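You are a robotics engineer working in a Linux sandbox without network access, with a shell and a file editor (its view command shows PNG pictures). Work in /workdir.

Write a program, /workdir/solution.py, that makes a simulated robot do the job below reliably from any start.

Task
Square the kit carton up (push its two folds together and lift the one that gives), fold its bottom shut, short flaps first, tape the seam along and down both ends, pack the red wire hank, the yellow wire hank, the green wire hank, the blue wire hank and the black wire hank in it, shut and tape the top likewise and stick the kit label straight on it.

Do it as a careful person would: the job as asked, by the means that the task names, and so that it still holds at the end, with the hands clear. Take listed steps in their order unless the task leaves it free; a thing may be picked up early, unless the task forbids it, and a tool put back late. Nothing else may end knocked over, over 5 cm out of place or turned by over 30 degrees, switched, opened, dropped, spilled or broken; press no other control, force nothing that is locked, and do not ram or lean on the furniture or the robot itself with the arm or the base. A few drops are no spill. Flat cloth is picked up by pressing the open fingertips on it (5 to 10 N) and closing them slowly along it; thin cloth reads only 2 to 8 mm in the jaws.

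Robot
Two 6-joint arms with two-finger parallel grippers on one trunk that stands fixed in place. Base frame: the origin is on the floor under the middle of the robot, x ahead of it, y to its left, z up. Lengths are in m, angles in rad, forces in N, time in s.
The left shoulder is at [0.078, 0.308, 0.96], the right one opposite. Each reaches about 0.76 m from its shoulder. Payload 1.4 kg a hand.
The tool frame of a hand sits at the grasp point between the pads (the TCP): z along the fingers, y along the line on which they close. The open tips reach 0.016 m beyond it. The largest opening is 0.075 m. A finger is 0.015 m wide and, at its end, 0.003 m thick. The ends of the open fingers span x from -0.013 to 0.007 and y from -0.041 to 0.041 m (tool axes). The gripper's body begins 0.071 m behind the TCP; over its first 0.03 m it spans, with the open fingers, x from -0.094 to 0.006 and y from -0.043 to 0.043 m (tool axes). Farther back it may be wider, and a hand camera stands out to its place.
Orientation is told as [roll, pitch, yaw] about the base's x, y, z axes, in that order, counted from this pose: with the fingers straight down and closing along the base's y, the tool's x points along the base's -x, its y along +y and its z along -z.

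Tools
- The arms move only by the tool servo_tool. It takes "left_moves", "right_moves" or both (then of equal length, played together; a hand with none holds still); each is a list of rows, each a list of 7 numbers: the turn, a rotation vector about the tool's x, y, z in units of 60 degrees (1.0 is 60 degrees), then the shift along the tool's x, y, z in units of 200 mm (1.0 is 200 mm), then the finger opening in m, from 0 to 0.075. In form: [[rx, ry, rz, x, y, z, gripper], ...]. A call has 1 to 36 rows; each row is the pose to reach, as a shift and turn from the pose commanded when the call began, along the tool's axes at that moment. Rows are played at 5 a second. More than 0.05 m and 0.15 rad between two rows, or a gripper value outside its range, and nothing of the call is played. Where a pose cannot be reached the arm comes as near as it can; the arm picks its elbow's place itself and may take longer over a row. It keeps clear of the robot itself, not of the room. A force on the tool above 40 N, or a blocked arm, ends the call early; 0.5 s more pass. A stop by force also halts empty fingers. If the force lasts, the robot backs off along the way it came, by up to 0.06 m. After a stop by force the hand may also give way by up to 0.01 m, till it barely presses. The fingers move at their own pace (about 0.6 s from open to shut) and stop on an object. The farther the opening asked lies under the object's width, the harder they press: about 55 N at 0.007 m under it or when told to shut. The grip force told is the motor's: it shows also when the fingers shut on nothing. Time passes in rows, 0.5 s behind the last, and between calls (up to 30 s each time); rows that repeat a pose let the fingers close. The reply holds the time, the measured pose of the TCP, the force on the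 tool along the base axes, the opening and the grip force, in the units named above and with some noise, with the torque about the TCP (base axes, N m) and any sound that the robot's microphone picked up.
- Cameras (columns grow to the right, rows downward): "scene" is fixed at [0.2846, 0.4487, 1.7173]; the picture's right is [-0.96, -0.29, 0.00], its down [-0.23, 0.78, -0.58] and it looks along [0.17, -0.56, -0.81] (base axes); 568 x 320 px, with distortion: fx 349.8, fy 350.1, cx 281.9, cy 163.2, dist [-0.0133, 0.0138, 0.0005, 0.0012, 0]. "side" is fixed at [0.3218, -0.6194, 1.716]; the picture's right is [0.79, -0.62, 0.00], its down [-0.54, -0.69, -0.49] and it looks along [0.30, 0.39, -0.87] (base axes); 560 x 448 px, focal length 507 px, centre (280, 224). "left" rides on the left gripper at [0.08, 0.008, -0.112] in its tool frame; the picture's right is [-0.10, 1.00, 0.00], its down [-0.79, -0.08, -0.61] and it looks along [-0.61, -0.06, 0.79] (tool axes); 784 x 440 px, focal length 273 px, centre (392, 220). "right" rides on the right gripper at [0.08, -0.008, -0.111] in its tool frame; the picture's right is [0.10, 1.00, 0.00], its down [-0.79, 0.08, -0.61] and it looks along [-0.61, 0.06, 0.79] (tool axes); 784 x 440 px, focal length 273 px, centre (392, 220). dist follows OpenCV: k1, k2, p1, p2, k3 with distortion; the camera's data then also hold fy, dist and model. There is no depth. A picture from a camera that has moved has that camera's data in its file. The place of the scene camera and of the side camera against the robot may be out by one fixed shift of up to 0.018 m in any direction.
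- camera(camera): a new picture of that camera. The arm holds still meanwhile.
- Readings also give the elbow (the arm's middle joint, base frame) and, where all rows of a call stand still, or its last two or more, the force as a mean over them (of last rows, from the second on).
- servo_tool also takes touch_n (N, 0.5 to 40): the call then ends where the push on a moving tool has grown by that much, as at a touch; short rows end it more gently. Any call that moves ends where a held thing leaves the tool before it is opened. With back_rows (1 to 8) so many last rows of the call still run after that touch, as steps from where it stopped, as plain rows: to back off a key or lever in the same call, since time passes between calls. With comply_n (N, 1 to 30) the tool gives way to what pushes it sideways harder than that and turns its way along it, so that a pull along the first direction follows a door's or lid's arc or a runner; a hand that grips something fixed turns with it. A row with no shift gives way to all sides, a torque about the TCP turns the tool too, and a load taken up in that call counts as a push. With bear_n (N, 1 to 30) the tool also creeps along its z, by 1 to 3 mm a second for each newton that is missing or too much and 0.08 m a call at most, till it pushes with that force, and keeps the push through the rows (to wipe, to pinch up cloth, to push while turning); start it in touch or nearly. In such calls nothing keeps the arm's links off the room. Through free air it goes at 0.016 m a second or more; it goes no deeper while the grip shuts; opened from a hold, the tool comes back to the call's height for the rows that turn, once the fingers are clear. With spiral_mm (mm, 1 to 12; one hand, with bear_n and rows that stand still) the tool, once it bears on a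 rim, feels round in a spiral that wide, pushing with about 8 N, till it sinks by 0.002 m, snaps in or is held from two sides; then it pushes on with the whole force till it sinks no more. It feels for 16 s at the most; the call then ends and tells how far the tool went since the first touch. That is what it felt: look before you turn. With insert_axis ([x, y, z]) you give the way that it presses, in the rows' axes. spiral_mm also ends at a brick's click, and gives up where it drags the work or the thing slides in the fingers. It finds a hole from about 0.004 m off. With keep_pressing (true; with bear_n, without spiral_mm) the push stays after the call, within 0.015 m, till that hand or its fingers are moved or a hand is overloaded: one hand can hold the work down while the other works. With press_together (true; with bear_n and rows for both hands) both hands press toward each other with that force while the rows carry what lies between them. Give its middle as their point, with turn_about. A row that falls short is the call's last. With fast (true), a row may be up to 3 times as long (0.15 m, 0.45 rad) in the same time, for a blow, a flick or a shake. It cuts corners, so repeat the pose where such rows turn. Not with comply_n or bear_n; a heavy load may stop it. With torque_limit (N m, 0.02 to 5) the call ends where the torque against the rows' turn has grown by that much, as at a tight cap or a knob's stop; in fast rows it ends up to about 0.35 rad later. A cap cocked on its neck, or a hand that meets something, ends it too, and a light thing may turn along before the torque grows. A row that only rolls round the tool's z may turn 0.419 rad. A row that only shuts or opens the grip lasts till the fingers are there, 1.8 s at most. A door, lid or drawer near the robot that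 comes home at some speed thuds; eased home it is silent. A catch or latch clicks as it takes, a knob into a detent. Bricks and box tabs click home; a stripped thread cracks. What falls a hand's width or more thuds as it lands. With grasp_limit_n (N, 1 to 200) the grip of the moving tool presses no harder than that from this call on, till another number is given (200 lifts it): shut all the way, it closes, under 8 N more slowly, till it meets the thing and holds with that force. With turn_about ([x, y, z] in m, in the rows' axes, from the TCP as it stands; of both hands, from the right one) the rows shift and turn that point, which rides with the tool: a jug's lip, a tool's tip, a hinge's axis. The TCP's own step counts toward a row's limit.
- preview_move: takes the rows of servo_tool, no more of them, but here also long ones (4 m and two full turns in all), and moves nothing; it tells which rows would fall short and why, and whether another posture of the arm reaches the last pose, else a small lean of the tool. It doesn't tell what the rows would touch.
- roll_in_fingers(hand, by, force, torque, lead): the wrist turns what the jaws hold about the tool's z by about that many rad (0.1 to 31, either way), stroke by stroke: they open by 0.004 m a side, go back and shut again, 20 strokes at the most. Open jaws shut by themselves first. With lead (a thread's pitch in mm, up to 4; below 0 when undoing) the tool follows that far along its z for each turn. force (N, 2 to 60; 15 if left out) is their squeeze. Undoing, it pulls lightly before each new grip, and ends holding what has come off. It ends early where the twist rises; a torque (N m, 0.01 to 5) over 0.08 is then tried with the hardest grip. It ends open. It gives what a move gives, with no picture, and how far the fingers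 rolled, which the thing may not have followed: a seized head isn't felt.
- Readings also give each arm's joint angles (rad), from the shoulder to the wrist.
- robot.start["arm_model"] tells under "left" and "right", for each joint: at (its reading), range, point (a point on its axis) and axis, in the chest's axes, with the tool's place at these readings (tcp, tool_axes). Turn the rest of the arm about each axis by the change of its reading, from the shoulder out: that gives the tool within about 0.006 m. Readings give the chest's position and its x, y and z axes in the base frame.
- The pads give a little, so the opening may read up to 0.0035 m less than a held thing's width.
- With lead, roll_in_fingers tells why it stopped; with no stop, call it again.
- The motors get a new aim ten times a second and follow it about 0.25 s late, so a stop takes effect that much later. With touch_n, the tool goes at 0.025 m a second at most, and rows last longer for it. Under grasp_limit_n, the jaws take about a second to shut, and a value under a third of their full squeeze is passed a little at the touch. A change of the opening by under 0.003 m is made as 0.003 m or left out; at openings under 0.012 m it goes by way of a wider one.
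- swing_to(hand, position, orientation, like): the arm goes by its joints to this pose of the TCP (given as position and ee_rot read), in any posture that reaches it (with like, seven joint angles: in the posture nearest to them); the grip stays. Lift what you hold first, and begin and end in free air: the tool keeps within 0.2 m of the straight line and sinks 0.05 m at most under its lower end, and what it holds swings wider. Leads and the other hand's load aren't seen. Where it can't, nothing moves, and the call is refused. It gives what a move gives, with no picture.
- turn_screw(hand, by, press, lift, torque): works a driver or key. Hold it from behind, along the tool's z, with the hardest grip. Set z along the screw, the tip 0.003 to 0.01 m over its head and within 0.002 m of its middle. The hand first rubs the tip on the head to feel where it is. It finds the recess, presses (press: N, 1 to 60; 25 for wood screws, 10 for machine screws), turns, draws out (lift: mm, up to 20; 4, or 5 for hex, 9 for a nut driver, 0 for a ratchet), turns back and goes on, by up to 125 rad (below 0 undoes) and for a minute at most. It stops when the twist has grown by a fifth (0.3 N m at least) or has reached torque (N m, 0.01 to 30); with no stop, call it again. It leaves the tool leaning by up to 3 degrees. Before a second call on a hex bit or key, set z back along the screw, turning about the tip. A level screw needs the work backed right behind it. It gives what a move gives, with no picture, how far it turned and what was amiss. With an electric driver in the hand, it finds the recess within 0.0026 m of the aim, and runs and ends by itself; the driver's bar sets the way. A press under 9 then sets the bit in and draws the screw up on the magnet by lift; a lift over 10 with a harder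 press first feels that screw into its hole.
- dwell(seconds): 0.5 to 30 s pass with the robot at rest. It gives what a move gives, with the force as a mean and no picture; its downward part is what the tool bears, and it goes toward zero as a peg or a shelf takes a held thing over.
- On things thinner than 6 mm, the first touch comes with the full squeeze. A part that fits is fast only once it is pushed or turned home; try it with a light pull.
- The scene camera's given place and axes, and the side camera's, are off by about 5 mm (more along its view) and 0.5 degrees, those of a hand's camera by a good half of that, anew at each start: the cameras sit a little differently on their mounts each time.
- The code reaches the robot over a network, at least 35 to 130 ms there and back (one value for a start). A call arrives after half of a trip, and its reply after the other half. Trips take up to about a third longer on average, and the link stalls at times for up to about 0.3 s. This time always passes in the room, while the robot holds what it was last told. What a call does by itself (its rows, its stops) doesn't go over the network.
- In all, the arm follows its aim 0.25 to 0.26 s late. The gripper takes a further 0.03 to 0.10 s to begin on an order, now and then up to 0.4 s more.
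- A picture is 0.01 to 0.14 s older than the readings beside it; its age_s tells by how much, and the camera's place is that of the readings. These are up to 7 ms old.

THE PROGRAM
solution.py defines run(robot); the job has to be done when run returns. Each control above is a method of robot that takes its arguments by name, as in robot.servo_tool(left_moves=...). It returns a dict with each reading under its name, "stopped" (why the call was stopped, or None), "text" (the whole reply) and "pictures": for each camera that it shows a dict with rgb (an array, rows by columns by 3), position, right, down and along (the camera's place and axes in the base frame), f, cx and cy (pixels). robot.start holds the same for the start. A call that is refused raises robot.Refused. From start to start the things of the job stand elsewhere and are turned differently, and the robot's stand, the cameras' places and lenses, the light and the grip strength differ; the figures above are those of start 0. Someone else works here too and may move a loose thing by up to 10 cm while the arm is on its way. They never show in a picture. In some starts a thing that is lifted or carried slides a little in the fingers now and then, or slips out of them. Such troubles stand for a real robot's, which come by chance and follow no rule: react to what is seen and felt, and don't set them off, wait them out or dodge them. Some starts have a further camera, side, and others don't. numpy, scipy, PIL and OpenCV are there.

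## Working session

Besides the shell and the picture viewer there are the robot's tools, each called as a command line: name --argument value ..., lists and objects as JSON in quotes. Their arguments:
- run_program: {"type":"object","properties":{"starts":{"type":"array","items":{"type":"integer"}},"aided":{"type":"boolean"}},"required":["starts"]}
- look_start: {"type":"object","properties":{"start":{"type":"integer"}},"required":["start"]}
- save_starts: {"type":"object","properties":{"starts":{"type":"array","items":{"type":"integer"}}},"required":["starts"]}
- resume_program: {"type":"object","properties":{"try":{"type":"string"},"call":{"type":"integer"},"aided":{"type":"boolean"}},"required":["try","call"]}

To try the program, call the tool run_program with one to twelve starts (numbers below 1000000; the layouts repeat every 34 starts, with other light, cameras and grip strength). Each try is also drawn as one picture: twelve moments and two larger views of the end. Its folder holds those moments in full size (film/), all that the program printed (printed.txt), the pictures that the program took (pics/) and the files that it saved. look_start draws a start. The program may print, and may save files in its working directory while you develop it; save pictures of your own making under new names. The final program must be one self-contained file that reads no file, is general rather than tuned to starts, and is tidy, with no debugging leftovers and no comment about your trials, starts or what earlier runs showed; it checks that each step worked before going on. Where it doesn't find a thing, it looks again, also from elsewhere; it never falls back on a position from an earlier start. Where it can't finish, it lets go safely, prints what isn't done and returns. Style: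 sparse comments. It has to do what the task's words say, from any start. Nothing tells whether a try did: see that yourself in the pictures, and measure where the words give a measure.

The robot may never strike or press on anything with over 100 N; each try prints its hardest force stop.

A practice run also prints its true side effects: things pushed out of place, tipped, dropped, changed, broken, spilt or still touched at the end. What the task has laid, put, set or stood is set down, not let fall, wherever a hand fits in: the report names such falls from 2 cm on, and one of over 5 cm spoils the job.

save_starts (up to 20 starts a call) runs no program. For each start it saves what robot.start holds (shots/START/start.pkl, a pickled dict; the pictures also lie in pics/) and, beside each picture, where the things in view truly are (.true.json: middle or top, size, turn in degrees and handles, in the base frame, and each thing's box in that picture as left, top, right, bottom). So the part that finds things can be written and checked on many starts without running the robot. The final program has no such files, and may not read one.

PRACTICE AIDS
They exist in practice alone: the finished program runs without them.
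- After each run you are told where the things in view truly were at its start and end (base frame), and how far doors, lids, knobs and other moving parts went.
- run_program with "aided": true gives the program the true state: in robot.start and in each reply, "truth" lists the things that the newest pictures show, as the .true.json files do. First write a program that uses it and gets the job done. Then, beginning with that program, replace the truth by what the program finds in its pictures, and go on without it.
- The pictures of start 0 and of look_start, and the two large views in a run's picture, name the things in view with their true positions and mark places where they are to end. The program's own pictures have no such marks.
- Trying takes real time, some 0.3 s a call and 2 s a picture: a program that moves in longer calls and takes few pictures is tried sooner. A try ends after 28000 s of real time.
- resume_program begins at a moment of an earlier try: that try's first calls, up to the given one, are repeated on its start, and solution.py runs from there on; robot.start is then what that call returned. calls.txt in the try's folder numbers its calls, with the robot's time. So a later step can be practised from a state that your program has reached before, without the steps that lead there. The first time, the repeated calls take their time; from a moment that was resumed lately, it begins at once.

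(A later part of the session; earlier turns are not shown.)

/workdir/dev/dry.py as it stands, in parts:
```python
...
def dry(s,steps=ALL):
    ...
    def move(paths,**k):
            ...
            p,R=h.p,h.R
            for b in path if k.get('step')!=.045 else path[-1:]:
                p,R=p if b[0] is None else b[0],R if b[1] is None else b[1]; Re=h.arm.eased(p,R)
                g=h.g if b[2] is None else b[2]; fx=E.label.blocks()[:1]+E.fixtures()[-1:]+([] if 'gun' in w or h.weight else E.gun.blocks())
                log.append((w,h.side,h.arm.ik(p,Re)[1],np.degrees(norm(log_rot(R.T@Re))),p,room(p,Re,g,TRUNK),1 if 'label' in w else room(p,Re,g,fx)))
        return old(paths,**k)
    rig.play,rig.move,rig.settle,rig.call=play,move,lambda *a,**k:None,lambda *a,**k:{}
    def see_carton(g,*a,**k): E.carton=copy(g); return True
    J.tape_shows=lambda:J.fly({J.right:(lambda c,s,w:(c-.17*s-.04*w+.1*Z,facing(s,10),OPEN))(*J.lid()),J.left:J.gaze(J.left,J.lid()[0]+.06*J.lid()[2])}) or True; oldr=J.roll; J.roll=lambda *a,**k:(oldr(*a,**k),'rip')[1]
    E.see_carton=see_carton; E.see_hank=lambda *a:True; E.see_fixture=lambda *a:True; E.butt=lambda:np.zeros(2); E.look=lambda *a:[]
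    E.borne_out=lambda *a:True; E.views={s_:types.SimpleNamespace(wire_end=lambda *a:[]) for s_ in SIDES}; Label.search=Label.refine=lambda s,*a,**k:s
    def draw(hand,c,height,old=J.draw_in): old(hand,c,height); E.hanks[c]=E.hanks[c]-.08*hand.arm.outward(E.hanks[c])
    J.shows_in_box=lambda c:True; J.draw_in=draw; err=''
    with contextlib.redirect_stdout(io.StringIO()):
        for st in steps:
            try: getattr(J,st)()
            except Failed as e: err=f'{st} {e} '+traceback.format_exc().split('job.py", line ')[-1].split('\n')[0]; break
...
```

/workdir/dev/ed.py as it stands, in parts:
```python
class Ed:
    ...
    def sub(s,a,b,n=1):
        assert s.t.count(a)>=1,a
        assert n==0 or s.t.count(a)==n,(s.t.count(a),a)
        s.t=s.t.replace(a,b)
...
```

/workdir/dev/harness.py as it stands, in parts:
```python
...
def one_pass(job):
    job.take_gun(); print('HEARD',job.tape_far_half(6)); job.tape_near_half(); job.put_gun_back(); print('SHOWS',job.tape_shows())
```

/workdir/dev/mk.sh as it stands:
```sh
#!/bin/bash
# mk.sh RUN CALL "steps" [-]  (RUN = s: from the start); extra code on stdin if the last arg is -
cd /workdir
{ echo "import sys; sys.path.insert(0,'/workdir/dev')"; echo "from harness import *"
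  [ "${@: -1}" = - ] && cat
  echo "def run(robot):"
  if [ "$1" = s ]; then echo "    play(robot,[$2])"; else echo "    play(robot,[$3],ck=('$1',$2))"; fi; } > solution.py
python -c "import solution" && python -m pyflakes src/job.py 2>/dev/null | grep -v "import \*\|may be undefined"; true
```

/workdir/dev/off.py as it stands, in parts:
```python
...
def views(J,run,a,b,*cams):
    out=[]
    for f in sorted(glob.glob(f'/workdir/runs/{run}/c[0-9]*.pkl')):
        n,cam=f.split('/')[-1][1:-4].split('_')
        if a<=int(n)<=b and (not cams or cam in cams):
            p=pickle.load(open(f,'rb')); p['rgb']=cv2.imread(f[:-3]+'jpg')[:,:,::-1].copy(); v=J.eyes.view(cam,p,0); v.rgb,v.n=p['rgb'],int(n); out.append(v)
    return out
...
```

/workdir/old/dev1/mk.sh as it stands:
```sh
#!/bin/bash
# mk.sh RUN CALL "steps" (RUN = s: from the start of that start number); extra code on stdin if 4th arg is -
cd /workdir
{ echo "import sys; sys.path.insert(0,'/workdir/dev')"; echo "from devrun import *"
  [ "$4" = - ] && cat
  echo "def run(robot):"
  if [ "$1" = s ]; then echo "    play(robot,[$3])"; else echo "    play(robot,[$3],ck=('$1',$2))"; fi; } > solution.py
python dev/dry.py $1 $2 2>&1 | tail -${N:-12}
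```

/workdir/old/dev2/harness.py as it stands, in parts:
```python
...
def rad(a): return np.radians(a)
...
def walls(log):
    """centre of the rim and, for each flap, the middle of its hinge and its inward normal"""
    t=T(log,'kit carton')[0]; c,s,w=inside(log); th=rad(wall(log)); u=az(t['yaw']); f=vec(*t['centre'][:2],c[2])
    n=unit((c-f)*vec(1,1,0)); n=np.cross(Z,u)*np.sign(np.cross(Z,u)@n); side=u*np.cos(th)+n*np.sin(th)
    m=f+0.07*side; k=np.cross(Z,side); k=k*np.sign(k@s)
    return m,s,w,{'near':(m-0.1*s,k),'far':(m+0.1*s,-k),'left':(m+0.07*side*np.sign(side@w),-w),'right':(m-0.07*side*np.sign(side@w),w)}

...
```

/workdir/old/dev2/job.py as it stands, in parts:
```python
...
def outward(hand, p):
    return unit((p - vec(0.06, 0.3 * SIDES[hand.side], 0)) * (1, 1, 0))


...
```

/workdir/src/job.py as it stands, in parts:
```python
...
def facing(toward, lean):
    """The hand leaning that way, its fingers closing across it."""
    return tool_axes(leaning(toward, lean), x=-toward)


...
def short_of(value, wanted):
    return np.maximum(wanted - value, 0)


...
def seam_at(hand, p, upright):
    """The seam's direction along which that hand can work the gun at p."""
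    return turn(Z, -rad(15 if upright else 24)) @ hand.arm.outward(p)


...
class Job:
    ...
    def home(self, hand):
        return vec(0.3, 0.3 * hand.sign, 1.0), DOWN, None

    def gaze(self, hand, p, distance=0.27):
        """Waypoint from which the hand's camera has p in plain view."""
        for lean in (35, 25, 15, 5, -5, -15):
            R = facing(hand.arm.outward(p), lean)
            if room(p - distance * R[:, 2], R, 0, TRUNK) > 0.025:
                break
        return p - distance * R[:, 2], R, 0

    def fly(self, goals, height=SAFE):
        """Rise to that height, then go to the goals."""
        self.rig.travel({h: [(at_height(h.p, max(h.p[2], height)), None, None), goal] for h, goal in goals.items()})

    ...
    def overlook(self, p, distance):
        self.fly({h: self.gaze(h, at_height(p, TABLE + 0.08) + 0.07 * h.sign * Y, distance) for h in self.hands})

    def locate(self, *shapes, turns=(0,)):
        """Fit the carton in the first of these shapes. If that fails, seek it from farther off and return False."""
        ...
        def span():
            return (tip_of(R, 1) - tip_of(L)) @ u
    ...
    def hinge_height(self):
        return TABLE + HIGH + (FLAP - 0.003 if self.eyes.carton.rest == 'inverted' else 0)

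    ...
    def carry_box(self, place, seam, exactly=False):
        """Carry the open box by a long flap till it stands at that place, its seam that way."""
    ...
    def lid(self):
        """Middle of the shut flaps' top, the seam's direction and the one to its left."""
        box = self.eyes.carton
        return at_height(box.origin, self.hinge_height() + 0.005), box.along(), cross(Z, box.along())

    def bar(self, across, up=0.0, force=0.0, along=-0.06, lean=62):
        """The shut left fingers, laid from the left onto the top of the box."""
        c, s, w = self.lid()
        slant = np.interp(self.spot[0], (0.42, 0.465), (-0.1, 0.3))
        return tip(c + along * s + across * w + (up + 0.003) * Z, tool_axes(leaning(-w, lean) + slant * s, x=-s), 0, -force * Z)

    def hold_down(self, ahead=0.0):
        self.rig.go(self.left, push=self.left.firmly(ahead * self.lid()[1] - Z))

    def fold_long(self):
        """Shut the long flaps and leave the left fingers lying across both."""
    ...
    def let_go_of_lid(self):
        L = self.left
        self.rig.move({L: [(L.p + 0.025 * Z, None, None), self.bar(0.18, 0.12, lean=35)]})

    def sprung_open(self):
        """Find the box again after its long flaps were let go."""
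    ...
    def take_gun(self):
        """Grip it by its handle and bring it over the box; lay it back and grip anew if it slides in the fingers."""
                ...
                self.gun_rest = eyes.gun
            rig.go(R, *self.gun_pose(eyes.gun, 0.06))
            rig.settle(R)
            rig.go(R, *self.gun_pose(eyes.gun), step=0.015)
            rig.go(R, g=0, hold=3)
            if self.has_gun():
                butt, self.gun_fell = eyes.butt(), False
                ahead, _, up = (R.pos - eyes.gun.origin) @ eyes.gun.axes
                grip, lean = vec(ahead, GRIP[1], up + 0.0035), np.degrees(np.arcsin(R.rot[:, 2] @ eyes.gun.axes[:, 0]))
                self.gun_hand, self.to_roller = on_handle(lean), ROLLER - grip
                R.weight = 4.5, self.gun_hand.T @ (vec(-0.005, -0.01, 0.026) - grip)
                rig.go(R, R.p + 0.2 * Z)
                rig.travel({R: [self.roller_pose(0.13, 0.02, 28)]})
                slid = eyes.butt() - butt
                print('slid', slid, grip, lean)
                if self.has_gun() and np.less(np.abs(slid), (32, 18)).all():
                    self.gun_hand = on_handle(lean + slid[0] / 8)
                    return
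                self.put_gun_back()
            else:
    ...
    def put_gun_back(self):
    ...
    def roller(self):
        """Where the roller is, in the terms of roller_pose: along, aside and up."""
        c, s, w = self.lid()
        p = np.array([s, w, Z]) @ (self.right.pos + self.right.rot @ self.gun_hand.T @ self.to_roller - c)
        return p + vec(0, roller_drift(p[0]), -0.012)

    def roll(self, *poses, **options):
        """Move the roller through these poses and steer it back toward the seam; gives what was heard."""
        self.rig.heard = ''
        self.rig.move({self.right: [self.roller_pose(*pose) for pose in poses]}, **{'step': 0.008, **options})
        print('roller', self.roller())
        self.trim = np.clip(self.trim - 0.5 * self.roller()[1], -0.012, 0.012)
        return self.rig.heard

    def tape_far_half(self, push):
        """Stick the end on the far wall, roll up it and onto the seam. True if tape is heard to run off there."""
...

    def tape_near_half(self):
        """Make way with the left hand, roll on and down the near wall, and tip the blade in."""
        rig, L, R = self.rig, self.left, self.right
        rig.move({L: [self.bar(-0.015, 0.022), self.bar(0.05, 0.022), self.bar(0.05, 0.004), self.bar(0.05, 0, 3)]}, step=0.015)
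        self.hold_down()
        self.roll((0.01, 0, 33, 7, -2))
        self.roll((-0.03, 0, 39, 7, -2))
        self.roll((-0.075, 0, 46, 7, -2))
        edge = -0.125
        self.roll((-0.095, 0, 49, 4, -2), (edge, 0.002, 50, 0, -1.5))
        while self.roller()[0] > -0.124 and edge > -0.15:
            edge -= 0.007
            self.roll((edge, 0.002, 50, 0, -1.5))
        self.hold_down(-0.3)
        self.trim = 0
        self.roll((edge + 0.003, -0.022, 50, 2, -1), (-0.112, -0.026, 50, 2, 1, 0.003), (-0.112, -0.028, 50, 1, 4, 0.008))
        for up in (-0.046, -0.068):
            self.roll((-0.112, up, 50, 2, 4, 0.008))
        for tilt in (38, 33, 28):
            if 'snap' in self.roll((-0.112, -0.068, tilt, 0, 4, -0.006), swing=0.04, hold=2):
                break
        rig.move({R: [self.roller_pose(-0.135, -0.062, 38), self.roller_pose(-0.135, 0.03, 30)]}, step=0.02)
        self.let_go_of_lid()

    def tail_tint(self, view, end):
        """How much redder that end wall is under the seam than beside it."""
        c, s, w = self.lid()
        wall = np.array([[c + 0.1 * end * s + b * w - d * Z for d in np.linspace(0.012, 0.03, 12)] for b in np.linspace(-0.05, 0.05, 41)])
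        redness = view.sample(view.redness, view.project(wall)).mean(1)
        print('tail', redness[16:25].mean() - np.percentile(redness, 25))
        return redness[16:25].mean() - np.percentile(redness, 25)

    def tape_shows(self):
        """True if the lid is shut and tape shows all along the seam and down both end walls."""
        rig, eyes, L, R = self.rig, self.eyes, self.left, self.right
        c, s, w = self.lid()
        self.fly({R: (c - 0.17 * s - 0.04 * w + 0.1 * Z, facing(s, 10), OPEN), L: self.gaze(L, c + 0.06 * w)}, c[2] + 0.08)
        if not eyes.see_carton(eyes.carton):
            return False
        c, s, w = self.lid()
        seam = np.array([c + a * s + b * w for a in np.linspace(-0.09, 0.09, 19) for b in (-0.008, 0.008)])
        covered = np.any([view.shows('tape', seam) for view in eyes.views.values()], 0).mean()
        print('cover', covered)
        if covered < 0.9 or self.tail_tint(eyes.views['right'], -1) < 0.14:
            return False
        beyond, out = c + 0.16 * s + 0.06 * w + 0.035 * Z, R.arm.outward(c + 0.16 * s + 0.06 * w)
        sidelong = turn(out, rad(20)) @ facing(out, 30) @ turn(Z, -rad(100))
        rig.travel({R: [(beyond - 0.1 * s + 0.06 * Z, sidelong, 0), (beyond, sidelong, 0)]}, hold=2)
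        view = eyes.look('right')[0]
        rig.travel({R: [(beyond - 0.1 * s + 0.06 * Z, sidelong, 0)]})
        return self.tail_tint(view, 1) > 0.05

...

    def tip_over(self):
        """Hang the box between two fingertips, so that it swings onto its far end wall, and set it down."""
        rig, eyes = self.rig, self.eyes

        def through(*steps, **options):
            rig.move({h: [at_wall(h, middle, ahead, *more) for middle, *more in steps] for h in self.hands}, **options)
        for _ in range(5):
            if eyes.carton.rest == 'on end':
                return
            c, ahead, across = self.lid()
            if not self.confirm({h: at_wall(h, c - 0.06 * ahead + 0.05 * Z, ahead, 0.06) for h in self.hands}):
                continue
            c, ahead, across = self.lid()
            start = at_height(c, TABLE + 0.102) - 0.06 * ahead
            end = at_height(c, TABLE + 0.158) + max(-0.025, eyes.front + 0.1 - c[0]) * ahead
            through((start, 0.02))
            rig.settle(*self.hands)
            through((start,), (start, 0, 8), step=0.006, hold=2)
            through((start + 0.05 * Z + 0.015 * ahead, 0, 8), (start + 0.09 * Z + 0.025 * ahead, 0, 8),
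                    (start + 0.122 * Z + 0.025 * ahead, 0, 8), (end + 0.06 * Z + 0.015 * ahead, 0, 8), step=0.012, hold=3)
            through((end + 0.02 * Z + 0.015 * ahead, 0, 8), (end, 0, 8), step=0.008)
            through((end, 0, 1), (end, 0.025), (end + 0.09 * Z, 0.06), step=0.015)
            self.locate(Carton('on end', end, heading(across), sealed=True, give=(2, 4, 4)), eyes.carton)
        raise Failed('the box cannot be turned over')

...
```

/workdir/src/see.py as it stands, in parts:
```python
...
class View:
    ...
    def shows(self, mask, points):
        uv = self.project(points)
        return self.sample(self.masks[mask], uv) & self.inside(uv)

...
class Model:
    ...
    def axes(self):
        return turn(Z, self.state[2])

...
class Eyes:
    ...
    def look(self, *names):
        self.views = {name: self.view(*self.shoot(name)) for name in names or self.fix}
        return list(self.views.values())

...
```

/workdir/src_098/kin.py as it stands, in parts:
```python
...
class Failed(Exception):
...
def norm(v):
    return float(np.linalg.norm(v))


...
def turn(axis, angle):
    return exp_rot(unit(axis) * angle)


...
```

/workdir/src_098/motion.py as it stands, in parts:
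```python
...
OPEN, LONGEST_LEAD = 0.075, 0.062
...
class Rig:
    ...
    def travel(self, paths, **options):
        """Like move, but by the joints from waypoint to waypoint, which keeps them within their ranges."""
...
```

```bash
cd /workdir/dev; python - <<'E'
from ed import Ed
with Ed('job.py') as e:
    e.sub("def tape_near_half(self):","def tape_near_half(self, push):")
    e.sub("(-0.112, -0.028, 50, 1, 4, 0.008))","(-0.112, -0.028, 50, 1, push, 0.008))")
    e.sub("self.roll((-0.112, up, 50, 2, 4, 0.008))","self.roll((-0.112, up, 50, 2, push, 0.008))")
    e.sub("self.roll((-0.112, -0.068, tilt, 0, 4, -0.006)","self.roll((-0.112, -0.068, tilt, 0, push, -0.006)")
    e.span("    def tape_shows(self):","    def tip_over(self):",'''    def seam_taped(self):
        """True if the lid is shut and tape shows all along the seam."""
        eyes, (L, R), (c, s, w) = self.eyes, self.hands, self.lid()
        self.fly({R: (c - 0.17 * s - 0.04 * w + 0.1 * Z, facing(s, 10), OPEN), L: self.gaze(L, c + 0.06 * w)}, c[2] + 0.08)
        if not eyes.see_carton(eyes.carton):
            return False
        c, s, w = self.lid()
        seam = np.array([c + a * s + b * w for a in np.linspace(-0.09, 0.09, 19) for b in (-0.008, 0.008)])
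        covered = np.any([view.shows('tape', seam) for view in eyes.views.values()], 0).mean()
        print('cover', covered)
        return covered > 0.9

    def ends_taped(self):
        """True if the tape also shows down both end walls."""
        rig, eyes, R, (c, s, w) = self.rig, self.eyes, self.right, self.lid()
        if self.tail_tint(eyes.views['right'], -1) < 0.14:
            return False
        beyond, out = c + 0.16 * s + 0.06 * w + 0.035 * Z, R.arm.outward(c + 0.16 * s + 0.06 * w)
        sidelong = turn(out, rad(20)) @ facing(out, 30) @ turn(Z, -rad(100))
        rig.travel({R: [(beyond - 0.1 * s + 0.06 * Z, sidelong, 0), (beyond, sidelong, 0)]}, hold=2)
        view = eyes.look('right')[0]
        rig.travel({R: [(beyond - 0.1 * s + 0.06 * Z, sidelong, 0)]})
        return self.tail_tint(view, 1) > 0.05

    def seal(self):
        rig, eyes, L, R = self.rig, self.eyes, self.left, self.right
        shut = False
        for push in (6, 6.5, 7, 7, 7):
            self.take_gun()
            if self.tape_far_half(push):
                self.tape_near_half(push - 0.5)
                self.put_gun_back()
                if self.seam_taped():
                    shut = True
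                    if self.ends_taped():
                        return
            else:
                self.roll((self.roller()[0] + 0.005, 0.04, 28), step=0.02)
                self.put_gun_back()
                if eyes.see_carton(eyes.carton, most=0.35) and norm(eyes.carton.origin - self.spot) < 0.025:
                    continue
                self.let_go_of_lid()
            if shut:
                self.overlook(eyes.carton.origin, 0.27)
                self.locate()
                self.carry_box(self.spot, seam_at(R, self.spot, eyes.carton.sealed), exactly=True)
                self.fly({L: self.bar(-0.015, 0.06), R: self.home(R)}, self.hinge_height() + 0.08)
                rig.move({L: [self.bar(-0.015, 0.005), self.bar(-0.015, 0, 3)]}, step=0.015)
                self.hold_down()
            else:
                self.sprung_open()
                self.fold_long()
        raise Failed('the tape does not lie as it should')

''')
    e.sub('''np.degrees(np.arcsin(R.rot[:, 2] @ eyes.gun.axes[:, 0]))
''','''np.degrees(np.arcsin(R.rot[:, 2] @ eyes.gun.axes[:, 0]))
                # jaws that come down askew turn the gun part of the way toward their own lean
                lean -= 0.4 * short_of(3, np.degrees(np.arcsin(abs(R.rot[2, 1]))))
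''')
E
sed -i 's/J.tape_shows=lambda/J.ends_taped=lambda:True; J.seam_taped=lambda/' dry.py
sed -i "s/job.tape_near_half(); job.put_gun_back(); print('SHOWS',job.tape_shows())/job.tape_near_half(5.5); job.put_gun_back(); print('SHOWS',job.seam_taped(),job.ends_taped())/" harness.py
cat dd.sh; time python dry.py 1 5 9 2>&1 | tail; grep -n "slid\|gun moved" ../runs/098_start68*/log.txt; python t61.py 098_start68 098_start73| cut -c1-170
```

```text
cd /workdir/dev; (python dry.py $(seq 0 16) > ../out/d1.txt 2>&1 & python dry.py $(seq 17 33) > ../out/d2.txt 2>&1; wait); cat ../out/d1.txt ../out/d2.txt | cut -c1-300 | grep -v "^[0-9]* *$" | tail -40
1   Fsqueeze_open:358r=3 Fsqueeze_open:366r=3 Fsqueeze_open:376r=3 Fsqueeze_open:379r=3 Btape_near_half:739r=10 Btape_near_half:737r=9
5   Fsqueeze_open:358r=3 Fsqueeze_open:366r=3 Fsqueeze_open:376r=3 Fsqueeze_open:379r=3 Btape_near_half:739r=10 Btape_near_half:737r=9
9   Fsqueeze_open:358r=3 Fsqueeze_open:366r=3 Fsqueeze_open:376r=3 Fsqueeze_open:379r=3 Btape_near_half:739r=10 Btape_near_half:737r=9
160:#127 t188.7 slide_flat:322  R[0.427 -0.215 0.766] F[6. -3. 4.] o0.0 e[12 -6 8][0 -3 -1]  | C[0.411, -0.154, 0.742] yaw-58.0 tilt0
161:#128 t189.9 slide_flat:323  R[0.42 -0.206 0.793] F[-0. 0. -5.] o0.0 e[4 3 5][0 -1 0]  | C[0.399, -0.15, 0.742] yaw-58.0 tilt0
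162:#129 t192.1 slide_flat:324  R[0.328 -0.29 0.991] F[-1. 2. -4.] o0.0 e[2 2 6][1 -1 -1]
176:#141 t203.6 slide_flat:322  L[0.47 -0.144 0.761] F[-10. 10. 13.] o0.0 e[-1 0 2][-1 1 0] R[0.405 -0.317 0.766] F[8. 0. 1.] o0.0 e[15 -1 8][1 -4 -1]  | C[0.455, -0.17, 0.742] yaw-92.0 tilt0
177:#142 t205.4 slide_flat:323  L[0.47 -0.145 0.788] F[-1. 2. -5.] o0.0 e[-1 -1 0][-1 1 0] R[0.393 -0.315 0.789] F[-1. 0. -6.] o0.0 e[4 1 0][1 0 -1]  | C[0.452, -0.169, 0.742] yaw-94.0 tilt0
178:#143 t207.7 slide_flat:324  L[0.344 -0.054 0.964] F[7. -6. 2.] o0.0 e[0 -6 3][-1 1 0] R[0.331 -0.291 0.989] F[-1. -1. -4.] o0.0 e[5 1 4][1 -1 -1]
322:gun moved [ 0.011  0.    -0.048]
332:slid [9. 9.] [-0.09  -0.026  0.029] 50.723
369:gun moved [ 0.016 -0.014 -0.022]
378:gun moved [ 0.002 -0.003 -0.028]
387:slid [4. 6.] [-0.086 -0.026  0.04 ] 54.483
424:gun moved [-0.     0.01  -0.086]
435:slid [-1. -1.] [-0.091 -0.026  0.034] 50.213
499:gun moved [0.008 0.003 0.052]
509:slid [ 4. -1.] [-0.092 -0.026  0.034] 52.754
98.68  112,-25,-64/17 109,-18,-24/21 88,-23,15/25 56,-27,0/26 30,-25,-0/29 117,-29,-78/18 113,-28,-45/19 100,-27,13/26 103,-46,-4/31 56,-43,1/31 106,-22,-83/12 106,-21,-3
98.68  115,-21,-78/15 112,-16,-32/19r 103,-21,9/25 113,-40,-28/27 109,-40,-20/33
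98.73  112,-3,-66/15 107,-10,-29/18r 104,-17,13/25 109,-35,-31/26 105,-38,-29/29
98.73  116,-1,-62/16 114,-4,-25/21r 99,-4,17/27 62,-8,-0/25r 38,-8,-0/29r 4,-9,-2/32r -35,-6,-2/39r -77,-6,-2/46rr -136,-3,-8/49r -117,-2,-35/49r -117,-4,-56/49 -117,-5,-
98.73  110,-32,-73/14 108,-23,-29/19 104,-29,14/26 109,-45,-25/29 110,-44,-22/32
98.73  112,-3,-63/16r 110,0,-25/20sr 103,-2,19/26 96,-22,-6/29 96,-21,-5/34
98.73  112,1,-65/17 109,2,-29/18rsr 107,-5,18/26 99,-21,-6/29 97,-22,-4/34
98.73  109,1,-65/14r 110,1,-27/19rsr 107,-4,17/27 97,-21,-6/29 99,-21,-4/34
real	0m20.456s
user	0m20.039s
sys	0m0.260s
```

```bash
cd /workdir/dev; python sum.py 098_start73 | cut -c1-220 | head -60
```

```text
098_start73: {survey .731} G287 [.   .04] L187 [.08 .02] [1x s1096 m1]@18 clear_hanks@57 square_up [9x s166 m7]@141 stand_up [3x s139 m8]@162 fold_short [2x s174 m6]@182 fold_long [4x s155 m13]@216 seal G81 [.01 .12] STO
```

```bash
cd /workdir; dev/mk.sh s "*ALL"; cat solution.py
```

```text
import sys; sys.path.insert(0,'/workdir/dev')
from harness import *
def run(robot):
    play(robot,[*ALL])
```

run_program --starts '[68,69,70,73,80,81,82,83,84,85,86,87]' --aided true

```text
start 68: the program ran to its end; ended at 1338 s after 933 calls; force stops 0; side effects: none; picture: runs/099_start68/film.png
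truly, at the start (base frame, m): kit carton middle [0.487, -0.304, 0.742], turned -66.0 degrees; wire hank middle [0.512, 0.037, 0.753], turned -13.0 degrees; kit carton inside top [0.451, -0.32, 0.813], turned -66.0 degrees; wire hank middle [0.521, 0.194, 0.753], turned -65.0 degrees; wire hank middle [0.437, 0.031, 0.753], turned -93.0 degrees; wire hank middle [0.429, -0.08, 0.753], turned 142.0 degrees; wire hank middle [0.656, 0.089, 0.753], turned 46.0 degrees; kit label middle [0.631, -0.057, 0.815], turned -72.0 degrees; kit carton left bottom flap middle [0.404, -0.309, 0.748], turned to 0.0 degrees (shut 90.0, open 0.0); kit carton left wall middle [0.474, -0.277, 0.748], turned to 2.0 degrees (shut 90.0, open 0.0); kit carton front bottom flap middle [0.413, -0.338, 0.742], turned to 0.0 degrees (shut 90.0, open 0.0); tote middle [0.568, 0.547, 0.782], turned -90.0 degrees; kit carton left top flap middle [0.545, -0.245, 0.748], turned to 0.0 degrees (shut 90.0, open 0.0); kit carton front top flap middle [0.561, -0.271, 0.742], turned to 0.0 degrees (shut 90.0, open 0.0); kit carton back bottom flap middle [0.47, -0.465, 0.751], turned to 0.0 degrees (shut 90.0, open 0.0); kit carton back wall middle [0.544, -0.432, 0.751], turned to 178.0 degrees (shut 90.0, open 0.0)
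truly, at the end (base frame, m): kit carton middle [0.433, -0.091, 0.787], turned 76.0 degrees; kit label middle [0.638, -0.055, 0.822], turned -72.0 degrees; kit carton back top flap middle [0.536, -0.122, 0.834], turned to 90.1 degrees (shut 90.0, open 0.0); kit carton right top flap middle [0.516, -0.046, 0.828], turned to 92.6 degrees (shut 90.0, open 0.0); label feeder middle [0.667, -0.045, 0.777], turned -72.0 degrees; kit carton back wall middle [0.571, -0.131, 0.788], turned to 87.9 degrees (shut 90.0, open 0.0); kit carton right wall middle [0.527, -0.012, 0.788], turned to 92.1 degrees (shut 90.0, open 0.0); kit carton front top flap middle [0.467, -0.1, 0.834], turned to 89.2 degrees (shut 90.0, open 0.0); kit carton left top flap middle [0.487, -0.176, 0.828], turned to 91.8 degrees (shut 90.0, open 0.0); kit carton left wall middle [0.478, -0.21, 0.788], turned to 92.1 degrees (shut 90.0, open 0.0); tote middle [0.568, 0.547, 0.782], turned -90.0 degrees; carton leaflet middle [0.942, -0.36, 0.873], turned -88.0 degrees
truly, parts that move: kit carton left bottom flap turns from 90 (shut) to 0 (open) degrees: 0 at the start, 0 to 158.5 on the way, 89.7 at the end; kit carton left wall turns from 90 (shut) to 0 (open) degrees: 2 at the start, 2 to 98.9 on the way, 92.1 at the end; kit carton front bottom flap turns from 90 (shut) to 0 (open) degrees: 0 at the start, -2.1 to 90.4 on the way, 89.7 at the end; kit carton left top flap turns from 90 (shut) to 0 (open) degrees: 0 at the start, 0 to 155.8 on the way, 91.8 at the end; kit carton front top flap turns from 90 (shut) to 0 (open) degrees: 0 at the start, -2 to 90.4 on the way, 89.2 at the end; kit carton back bottom flap turns from 90 (shut) to 0 (open) degrees: 0 at the start, -22.1 to 90.6 on the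 way, 89.8 at the end; kit carton back wall turns from 90 (shut) to 0 (open) degrees: 178 at the start, 45 to 178 on the way, 87.9 at the end; kit carton back top flap turns from 90 (shut) to 0 (open) degrees: 0 at the start, -2.1 to 90.4 on the way, 90.1 at the end
FAILED Failed('the right hand cannot reach [ 0.633 -0.045  0.853] [ 0.41  1.36  0.24  1.06 -0.18 -0.9 ]')

start 69: the program ran to its end; ended at 680 s after 470 calls; force stops 0; side effects: none; picture: runs/099_start69/film.png
truly, at the start (base frame, m): wire hank middle [0.359, 0.211, 0.753], turned -12.0 degrees; kit carton inside top [0.506, -0.068, 0.813], turned -173.0 degrees; wire hank middle [0.456, 0.174, 0.753], turned 29.0 degrees; wire hank middle [0.366, 0.363, 0.753], turned 41.0 degrees; wire hank middle [0.465, 0.083, 0.753], turned -2.0 degrees; wire hank middle [0.455, 0.261, 0.753], turned 154.0 degrees; kit label middle [0.561, 0.173, 0.815], turned -90.0 degrees; kit carton right bottom flap middle [0.332, -0.052, 0.744], turned to -0.0 degrees (shut 90.0, open 0.0); kit carton back bottom flap middle [0.362, -0.044, 0.751], turned to 0.0 degrees (shut 90.0, open 0.0); kit carton right wall middle [0.342, -0.129, 0.744], turned to 2.0 degrees (shut 90.0, open 0.0); kit carton back wall middle [0.372, -0.125, 0.751], turned to 178.0 degrees (shut 90.0, open 0.0); kit carton right top flap middle [0.352, -0.205, 0.744], turned to -0.0 degrees (shut 90.0, open 0.0); kit carton back top flap middle [0.382, -0.205, 0.751], turned to 0.0 degrees (shut 90.0, open 0.0); label feeder middle [0.599, 0.173, 0.777], turned -90.0 degrees; kit carton front bottom flap middle [0.501, -0.027, 0.742], turned to 0.0 degrees (shut 90.0, open 0.0); kit carton left bottom flap middle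 [0.531, -0.027, 0.748], turned to 0.0 degrees (shut 90.0, open 0.0)
truly, at the end (base frame, m): kit carton middle [0.457, -0.052, 0.787], turned 19.0 degrees; kit carton left top flap middle [0.416, -0.143, 0.83], turned to 90.5 degrees (shut 90.0, open 0.0); kit carton back top flap middle [0.488, -0.154, 0.835], turned to 90.3 degrees (shut 90.0, open 0.0); kit carton left wall middle [0.383, -0.154, 0.789], turned to 91.7 degrees (shut 90.0, open 0.0); kit carton front top flap middle [0.468, -0.085, 0.833], turned to 90.4 degrees (shut 90.0, open 0.0); kit carton back wall middle [0.5, -0.189, 0.79], turned to 88.3 degrees (shut 90.0, open 0.0); kit carton right top flap middle [0.54, -0.096, 0.828], turned to 93.9 degrees (shut 90.0, open 0.0); label feeder middle [0.599, 0.173, 0.777], turned -90.0 degrees; kit carton right wall middle [0.575, -0.086, 0.789], turned to 91.7 degrees (shut 90.0, open 0.0); red tape gun middle [0.465, -0.477, 0.769], turned 9.0 degrees
truly, parts that move: kit carton right bottom flap turns from 90 (shut) to 0 (open) degrees: -0 at the start, -0 to 151.8 on the way, 89.6 at the end; kit carton back bottom flap turns from 90 (shut) to 0 (open) degrees: 0 at the start, -22.8 to 90.5 on the way, 89.3 at the end; kit carton right wall turns from 90 (shut) to 0 (open) degrees: 2 at the start, 2 to 135 on the way, 91.7 at the end; kit carton back wall turns from 90 (shut) to 0 (open) degrees: 178 at the start, 45 to 178 on the way, 88.3 at the end; kit carton right top flap turns from 90 (shut) to 0 (open) degrees: -0 at the start, -14.5 to 158.4 on the way, 93.9 at the end; kit carton back top flap turns from 90 (shut) to 0 (open) degrees: 0 at the start, -2 to 91 on the way, 90.3 at the end; kit carton front bottom flap turns from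 90 (shut) to 0 (open) degrees: 0 at the start, -3.6 to 90.4 on the way, 89 at the end; kit carton left bottom flap turns from 90 (shut) to 0 (open) degrees: 0 at the start, 0 to 156.4 on the way, 89.7 at the end
FAILED Failed('the label is not on the box')

start 70: the program ran to its end; ended at 864 s after 582 calls; force stops 0; side effects: none; picture: runs/099_start70/film.png
truly, at the start (base frame, m): kit carton middle [0.487, -0.207, 0.742], turned -104.0 degrees; wire hank middle [0.39, 0.002, 0.753], turned -91.0 degrees; kit carton inside top [0.448, -0.198, 0.813], turned -104.0 degrees; wire hank middle [0.41, 0.098, 0.753], turned -86.0 degrees; wire hank middle [0.482, 0.223, 0.753], turned 19.0 degrees; wire hank middle [0.514, 0.056, 0.753], turned 88.0 degrees; wire hank middle [0.358, 0.187, 0.753], turned -45.0 degrees; kit label middle [0.622, 0.119, 0.815], turned -83.0 degrees; kit carton left bottom flap middle [0.419, -0.159, 0.748], turned to 0.0 degrees (shut 90.0, open 0.0); kit carton front bottom flap middle [0.408, -0.187, 0.742], turned to 0.0 degrees (shut 90.0, open 0.0); kit carton left wall middle [0.494, -0.178, 0.748], turned to 2.0 degrees (shut 90.0, open 0.0); kit carton back bottom flap middle [0.374, -0.323, 0.751], turned to 0.0 degrees (shut 90.0, open 0.0); kit carton right bottom flap middle [0.37, -0.353, 0.744], turned to -0.0 degrees (shut 90.0, open 0.0); kit carton back wall middle [0.453, -0.343, 0.751], turned to 178.0 degrees (shut 90.0, open 0.0); kit carton left top flap middle [0.569, -0.197, 0.748], turned to 0.0 degrees (shut 90.0, open 0.0); kit carton right wall middle [0.445, -0.372, 0.744], turned to 2.0 degrees (shut 90.0, open 0.0)
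truly, at the end (base frame, m): kit carton middle [0.394, -0.036, 0.787], turned 45.0 degrees; kit label middle [0.426, -0.065, 0.835], turned -45.0 degrees; kit carton left top flap middle [0.398, -0.137, 0.828], turned to 92.0 degrees (shut 90.0, open 0.0); kit carton left wall middle [0.372, -0.162, 0.787], turned to 92.5 degrees (shut 90.0, open 0.0); kit carton back top flap middle [0.466, -0.116, 0.833], turned to 90.2 degrees (shut 90.0, open 0.0); kit carton front top flap middle [0.419, -0.061, 0.833], turned to 90.2 degrees (shut 90.0, open 0.0); kit carton back wall middle [0.492, -0.141, 0.787], turned to 87.5 degrees (shut 90.0, open 0.0); kit carton right top flap middle [0.488, -0.041, 0.828], turned to 91.1 degrees (shut 90.0, open 0.0); kit carton front bottom flap middle [0.419, -0.061, 0.742], turned to 90.0 degrees (shut 90.0, open 0.0); kit carton right wall middle [0.514, -0.016, 0.787], turned to 92.5 degrees (shut 90.0, open 0.0); red tape gun middle [0.566, -0.506, 0.769], turned -12.0 degrees
truly, parts that move: kit carton left bottom flap turns from 90 (shut) to 0 (open) degrees: 0 at the start, 0 to 158.4 on the way, 89.9 at the end; kit carton front bottom flap turns from 90 (shut) to 0 (open) degrees: 0 at the start, -1.8 to 90.4 on the way, 90 at the end; kit carton left wall turns from 90 (shut) to 0 (open) degrees: 2 at the start, 2 to 100 on the way, 92.5 at the end; kit carton back bottom flap turns from 90 (shut) to 0 (open) degrees: 0 at the start, -21 to 90.6 on the way, 90 at the end; kit carton right bottom flap turns from 90 (shut) to 0 (open) degrees: -0 at the start, -0 to 152.6 on the way, 89.7 at the end; kit carton back wall turns from 90 (shut) to 0 (open) degrees: 178 at the start, 45 to 178 on the way, 87.5 at the end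; kit carton left top flap turns from 90 (shut) to 0 (open) degrees: 0 at the start, 0 to 154.8 on the way, 92 at the end; kit carton right wall turns from 90 (shut) to 0 (open) degrees: 2 at the start, 2 to 135 on the way, 92.5 at the end

start 73: the program ran to its end; ended at 970 s after 667 calls; force stops 0; side effects: none; picture: runs/099_start73/film.png
truly, at the start (base frame, m): kit carton middle [0.473, -0.216, 0.742], turned 4.0 degrees; wire hank middle [0.325, -0.068, 0.753], turned 101.0 degrees; kit carton inside top [0.476, -0.256, 0.813], turned 4.0 degrees; wire hank middle [0.473, 0.167, 0.753], turned -79.0 degrees; wire hank middle [0.382, 0.076, 0.753], turned -159.0 degrees; wire hank middle [0.496, -0.003, 0.753], turned -133.0 degrees; wire hank middle [0.333, 0.187, 0.753], turned 129.0 degrees; kit label middle [0.587, 0.063, 0.815], turned -98.0 degrees; kit carton left top flap middle [0.438, -0.141, 0.748], turned to 0.0 degrees (shut 90.0, open 0.0); kit carton left wall middle [0.443, -0.218, 0.748], turned to 2.0 degrees (shut 90.0, open 0.0); kit carton front top flap middle [0.468, -0.135, 0.742], turned to 0.0 degrees (shut 90.0, open 0.0); kit carton left bottom flap middle [0.448, -0.296, 0.748], turned to 0.0 degrees (shut 90.0, open 0.0); label feeder middle [0.624, 0.057, 0.777], turned -98.0 degrees; kit carton front bottom flap middle [0.478, -0.298, 0.742], turned to 0.0 degrees (shut 90.0, open 0.0); kit carton back top flap middle [0.608, -0.126, 0.751], turned to 0.0 degrees (shut 90.0, open 0.0); kit carton back wall middle [0.613, -0.208, 0.751], turned to 178.0 degrees (shut 90.0, open 0.0)
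truly, at the end (base frame, m): kit carton middle [0.411, -0.046, 0.787], turned 40.0 degrees; kit label middle [0.473, -0.126, 0.835], turned -49.0 degrees; kit carton left top flap middle [0.404, -0.147, 0.829], turned to 90.7 degrees (shut 90.0, open 0.0); kit carton left wall middle [0.376, -0.168, 0.787], turned to 92.5 degrees (shut 90.0, open 0.0); kit carton back top flap middle [0.475, -0.133, 0.833], turned to 90.2 degrees (shut 90.0, open 0.0); kit carton front top flap middle [0.433, -0.073, 0.833], turned to 90.1 degrees (shut 90.0, open 0.0); kit carton back wall middle [0.498, -0.161, 0.787], turned to 87.5 degrees (shut 90.0, open 0.0); red tape gun middle [0.464, -0.516, 0.769], turned 26.0 degrees; kit carton right top flap middle [0.504, -0.06, 0.828], turned to 92.2 degrees (shut 90.0, open 0.0); kit carton front bottom flap middle [0.433, -0.074, 0.742], turned to 90.0 degrees (shut 90.0, open 0.0); kit carton right wall middle [0.533, -0.038, 0.787], turned to 92.5 degrees (shut 90.0, open 0.0)
truly, parts that move: kit carton left top flap turns from 90 (shut) to 0 (open) degrees: 0 at the start, 0 to 153.3 on the way, 90.7 at the end; kit carton left wall turns from 90 (shut) to 0 (open) degrees: 2 at the start, 2 to 99.4 on the way, 92.5 at the end; kit carton front top flap turns from 90 (shut) to 0 (open) degrees: 0 at the start, -1.5 to 90.4 on the way, 90.1 at the end; kit carton left bottom flap turns from 90 (shut) to 0 (open) degrees: 0 at the start, 0 to 159 on the way, 89.7 at the end; kit carton front bottom flap turns from 90 (shut) to 0 (open) degrees: 0 at the start, -4.3 to 90.4 on the way, 90 at the end; kit carton back top flap turns from 90 (shut) to 0 (open) degrees: 0 at the start, -2.2 to 90.4 on the way, 90.2 at the end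; kit carton back wall turns from 90 (shut) to 0 (open) degrees: 178 at the start, 45 to 178 on the way, 87.5 at the end; kit carton back bottom flap turns from 90 (shut) to 0 (open) degrees: 0 at the start, -23.2 to 90.5 on the way, 90 at the end

start 80: the program ran to its end; ended at 831 s after 598 calls; force stops 0; side effects: none; picture: runs/099_start80/film.png
truly, at the start (base frame, m): kit carton middle [0.433, -0.204, 0.742], turned -101.0 degrees; wire hank middle [0.367, 0.141, 0.753], turned -102.0 degrees; kit carton inside top [0.394, -0.196, 0.813], turned -101.0 degrees; wire hank middle [0.243, 0.016, 0.753], turned 161.0 degrees; wire hank middle [0.245, 0.323, 0.753], turned -8.0 degrees; wire hank middle [0.393, -0.02, 0.753], turned -71.0 degrees; wire hank middle [0.26, 0.162, 0.753], turned -22.0 degrees; kit label middle [0.52, 0.205, 0.815], turned -124.0 degrees; kit carton left bottom flap middle [0.362, -0.16, 0.748], turned to 0.0 degrees (shut 90.0, open 0.0); kit carton front bottom flap middle [0.353, -0.189, 0.742], turned to 0.0 degrees (shut 90.0, open 0.0); kit carton left wall middle [0.438, -0.174, 0.748], turned to 2.0 degrees (shut 90.0, open 0.0); kit carton back bottom flap middle [0.327, -0.326, 0.751], turned to 0.0 degrees (shut 90.0, open 0.0); kit carton left top flap middle [0.514, -0.188, 0.748], turned to 0.0 degrees (shut 90.0, open 0.0); label feeder middle [0.552, 0.183, 0.777], turned -124.0 degrees; kit carton front top flap middle [0.512, -0.219, 0.742], turned to 0.0 degrees (shut 90.0, open 0.0); kit carton back wall middle [0.407, -0.341, 0.751], turned to 178.0 degrees (shut 90.0, open 0.0)
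truly, at the end (base frame, m): kit carton middle [0.413, -0.065, 0.787], turned 39.0 degrees; kit label middle [0.442, -0.098, 0.835], turned -51.0 degrees; kit carton left top flap middle [0.406, -0.164, 0.829], turned to 90.7 degrees (shut 90.0, open 0.0); kit carton left wall middle [0.378, -0.186, 0.787], turned to 91.4 degrees (shut 90.0, open 0.0); kit carton back top flap middle [0.479, -0.151, 0.833], turned to 90.2 degrees (shut 90.0, open 0.0); kit carton front top flap middle [0.436, -0.092, 0.833], turned to 90.1 degrees (shut 90.0, open 0.0); kit carton back wall middle [0.501, -0.178, 0.787], turned to 88.6 degrees (shut 90.0, open 0.0); kit carton right top flap middle [0.508, -0.079, 0.827], turned to 93.7 degrees (shut 90.0, open 0.0); label feeder middle [0.552, 0.183, 0.777], turned -124.0 degrees; kit carton front bottom flap middle [0.436, -0.092, 0.742], turned to 90.0 degrees (shut 90.0, open 0.0); red tape gun middle [0.444, -0.545, 0.769], turned 24.0 degrees; kit carton right wall middle [0.536, -0.057, 0.787], turned to 91.4 degrees (shut 90.0, open 0.0)
truly, parts that move: kit carton left bottom flap turns from 90 (shut) to 0 (open) degrees: 0 at the start, 0 to 156.4 on the way, 89.9 at the end; kit carton front bottom flap turns from 90 (shut) to 0 (open) degrees: 0 at the start, -1.9 to 90.4 on the way, 90 at the end; kit carton left wall turns from 90 (shut) to 0 (open) degrees: 2 at the start, 2 to 100.1 on the way, 91.4 at the end; kit carton back bottom flap turns from 90 (shut) to 0 (open) degrees: 0 at the start, -21.4 to 90.5 on the way, 90 at the end; kit carton left top flap turns from 90 (shut) to 0 (open) degrees: 0 at the start, 0 to 153.1 on the way, 90.7 at the end; kit carton front top flap turns from 90 (shut) to 0 (open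) degrees: 0 at the start, -1.3 to 90.5 on the way, 90.1 at the end; kit carton back wall turns from 90 (shut) to 0 (open) degrees: 178 at the start, 45 to 178 on the way, 88.6 at the end; kit carton back top flap turns from 90 (shut) to 0 (open) degrees: 0 at the start, -2 to 90.4 on the way, 90.2 at the end

start 81: the program ran to its end; ended at 490 s after 341 calls; force stops 0; side effects: none; picture: runs/099_start81/film.png
truly, at the start (base frame, m): kit carton middle [0.473, -0.212, 0.742], turned -104.0 degrees; wire hank middle [0.496, -0.023, 0.753], turned -3.0 degrees; kit carton inside top [0.434, -0.203, 0.813], turned -104.0 degrees; wire hank middle [0.397, 0.005, 0.753], turned -28.0 degrees; wire hank middle [0.441, 0.198, 0.753], turned -26.0 degrees; wire hank middle [0.55, 0.064, 0.753], turned 172.0 degrees; wire hank middle [0.66, -0.106, 0.753], turned -174.0 degrees; kit label middle [0.645, 0.016, 0.815], turned -63.0 degrees; kit carton left bottom flap middle [0.404, -0.165, 0.748], turned to 0.0 degrees (shut 90.0, open 0.0); kit carton front bottom flap middle [0.394, -0.193, 0.742], turned to 0.0 degrees (shut 90.0, open 0.0); kit carton back bottom flap middle [0.361, -0.329, 0.751], turned to 0.0 degrees (shut 90.0, open 0.0); kit carton left wall middle [0.48, -0.183, 0.748], turned to 2.0 degrees (shut 90.0, open 0.0); kit carton right bottom flap middle [0.358, -0.36, 0.744], turned to -0.0 degrees (shut 90.0, open 0.0); kit carton back wall middle [0.44, -0.348, 0.751], turned to 178.0 degrees (shut 90.0, open 0.0); kit carton right wall middle [0.433, -0.378, 0.744], turned to 2.0 degrees (shut 90.0, open 0.0); kit carton left top flap middle [0.555, -0.201, 0.748], turned to 0.0 degrees (shut 90.0, open 0.0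)
truly, at the end (base frame, m): kit carton middle [0.457, -0.048, 0.787], turned -49.0 degrees; wire hank middle [0.416, -0.054, 0.759], turned -53.0 degrees; wire hank middle [0.372, 0.065, 0.753], turned -21.0 degrees; wire hank middle [0.441, 0.198, 0.753], turned -26.0 degrees; wire hank middle [0.55, 0.064, 0.753], turned 172.0 degrees; wire hank middle [0.361, 0.164, 0.753], turned -134.0 degrees; kit label middle [0.645, 0.016, 0.815], turned -63.0 degrees; kit carton left top flap middle [0.336, -0.02, 0.865], turned to 0.4 degrees (shut 90.0, open 0.0); kit carton back top flap middle [0.35, -0.144, 0.869], turned to 0.9 degrees (shut 90.0, open 0.0); kit carton left wall middle [0.336, -0.019, 0.787], turned to 89.1 degrees (shut 90.0, open 0.0); kit carton right top flap middle [0.472, -0.174, 0.865], turned to -2.9 degrees (shut 90.0, open 0.0); kit carton back wall middle [0.35, -0.144, 0.787], turned to 90.9 degrees (shut 90.0, open 0.0); kit carton front top flap middle [0.456, -0.048, 0.869], turned to 0.6 degrees (shut 90.0, open 0.0); kit carton left bottom flap middle [0.36, -0.046, 0.746], turned to 89.8 degrees (shut 90.0, open 0.0); kit carton right wall middle [0.47, -0.173, 0.787], turned to 89.1 degrees (shut 90.0, open 0.0); kit carton back bottom flap middle [0.377, -0.12, 0.742], turned to 90.2 degrees (shut 90.0, open 0.0)
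truly, parts that move: kit carton left bottom flap turns from 90 (shut) to 0 (open) degrees: 0 at the start, 0 to 153.3 on the way, 89.8 at the end; kit carton front bottom flap turns from 90 (shut) to 0 (open) degrees: 0 at the start, 0 to 90.4 on the way, 90.2 at the end; kit carton back bottom flap turns from 90 (shut) to 0 (open) degrees: 0 at the start, -20.8 to 90.5 on the way, 90.2 at the end; kit carton left wall turns from 90 (shut) to 0 (open) degrees: 2 at the start, 2 to 99.2 on the way, 89.1 at the end; kit carton right bottom flap turns from 90 (shut) to 0 (open) degrees: -0 at the start, -0 to 155.2 on the way, 89.9 at the end; kit carton back wall turns from 90 (shut) to 0 (open) degrees: 178 at the start, 45 to 178 on the way, 90.9 at the end; kit carton right wall turns from 90 (shut) to 0 (open) degrees: 2 at the start, 2 to 135 on the way, 89.1 at the end; kit carton left top flap turns from 90 (shut) to 0 (open) degrees: 0 at the start, 0 to 0.4 on the way, 0.4 at the end
FAILED Failed('the yellow hank is not to be seen')

start 82: the program ran to its end; ended at 834 s after 562 calls; force stops 0; side effects: none; picture: runs/099_start82/film.png
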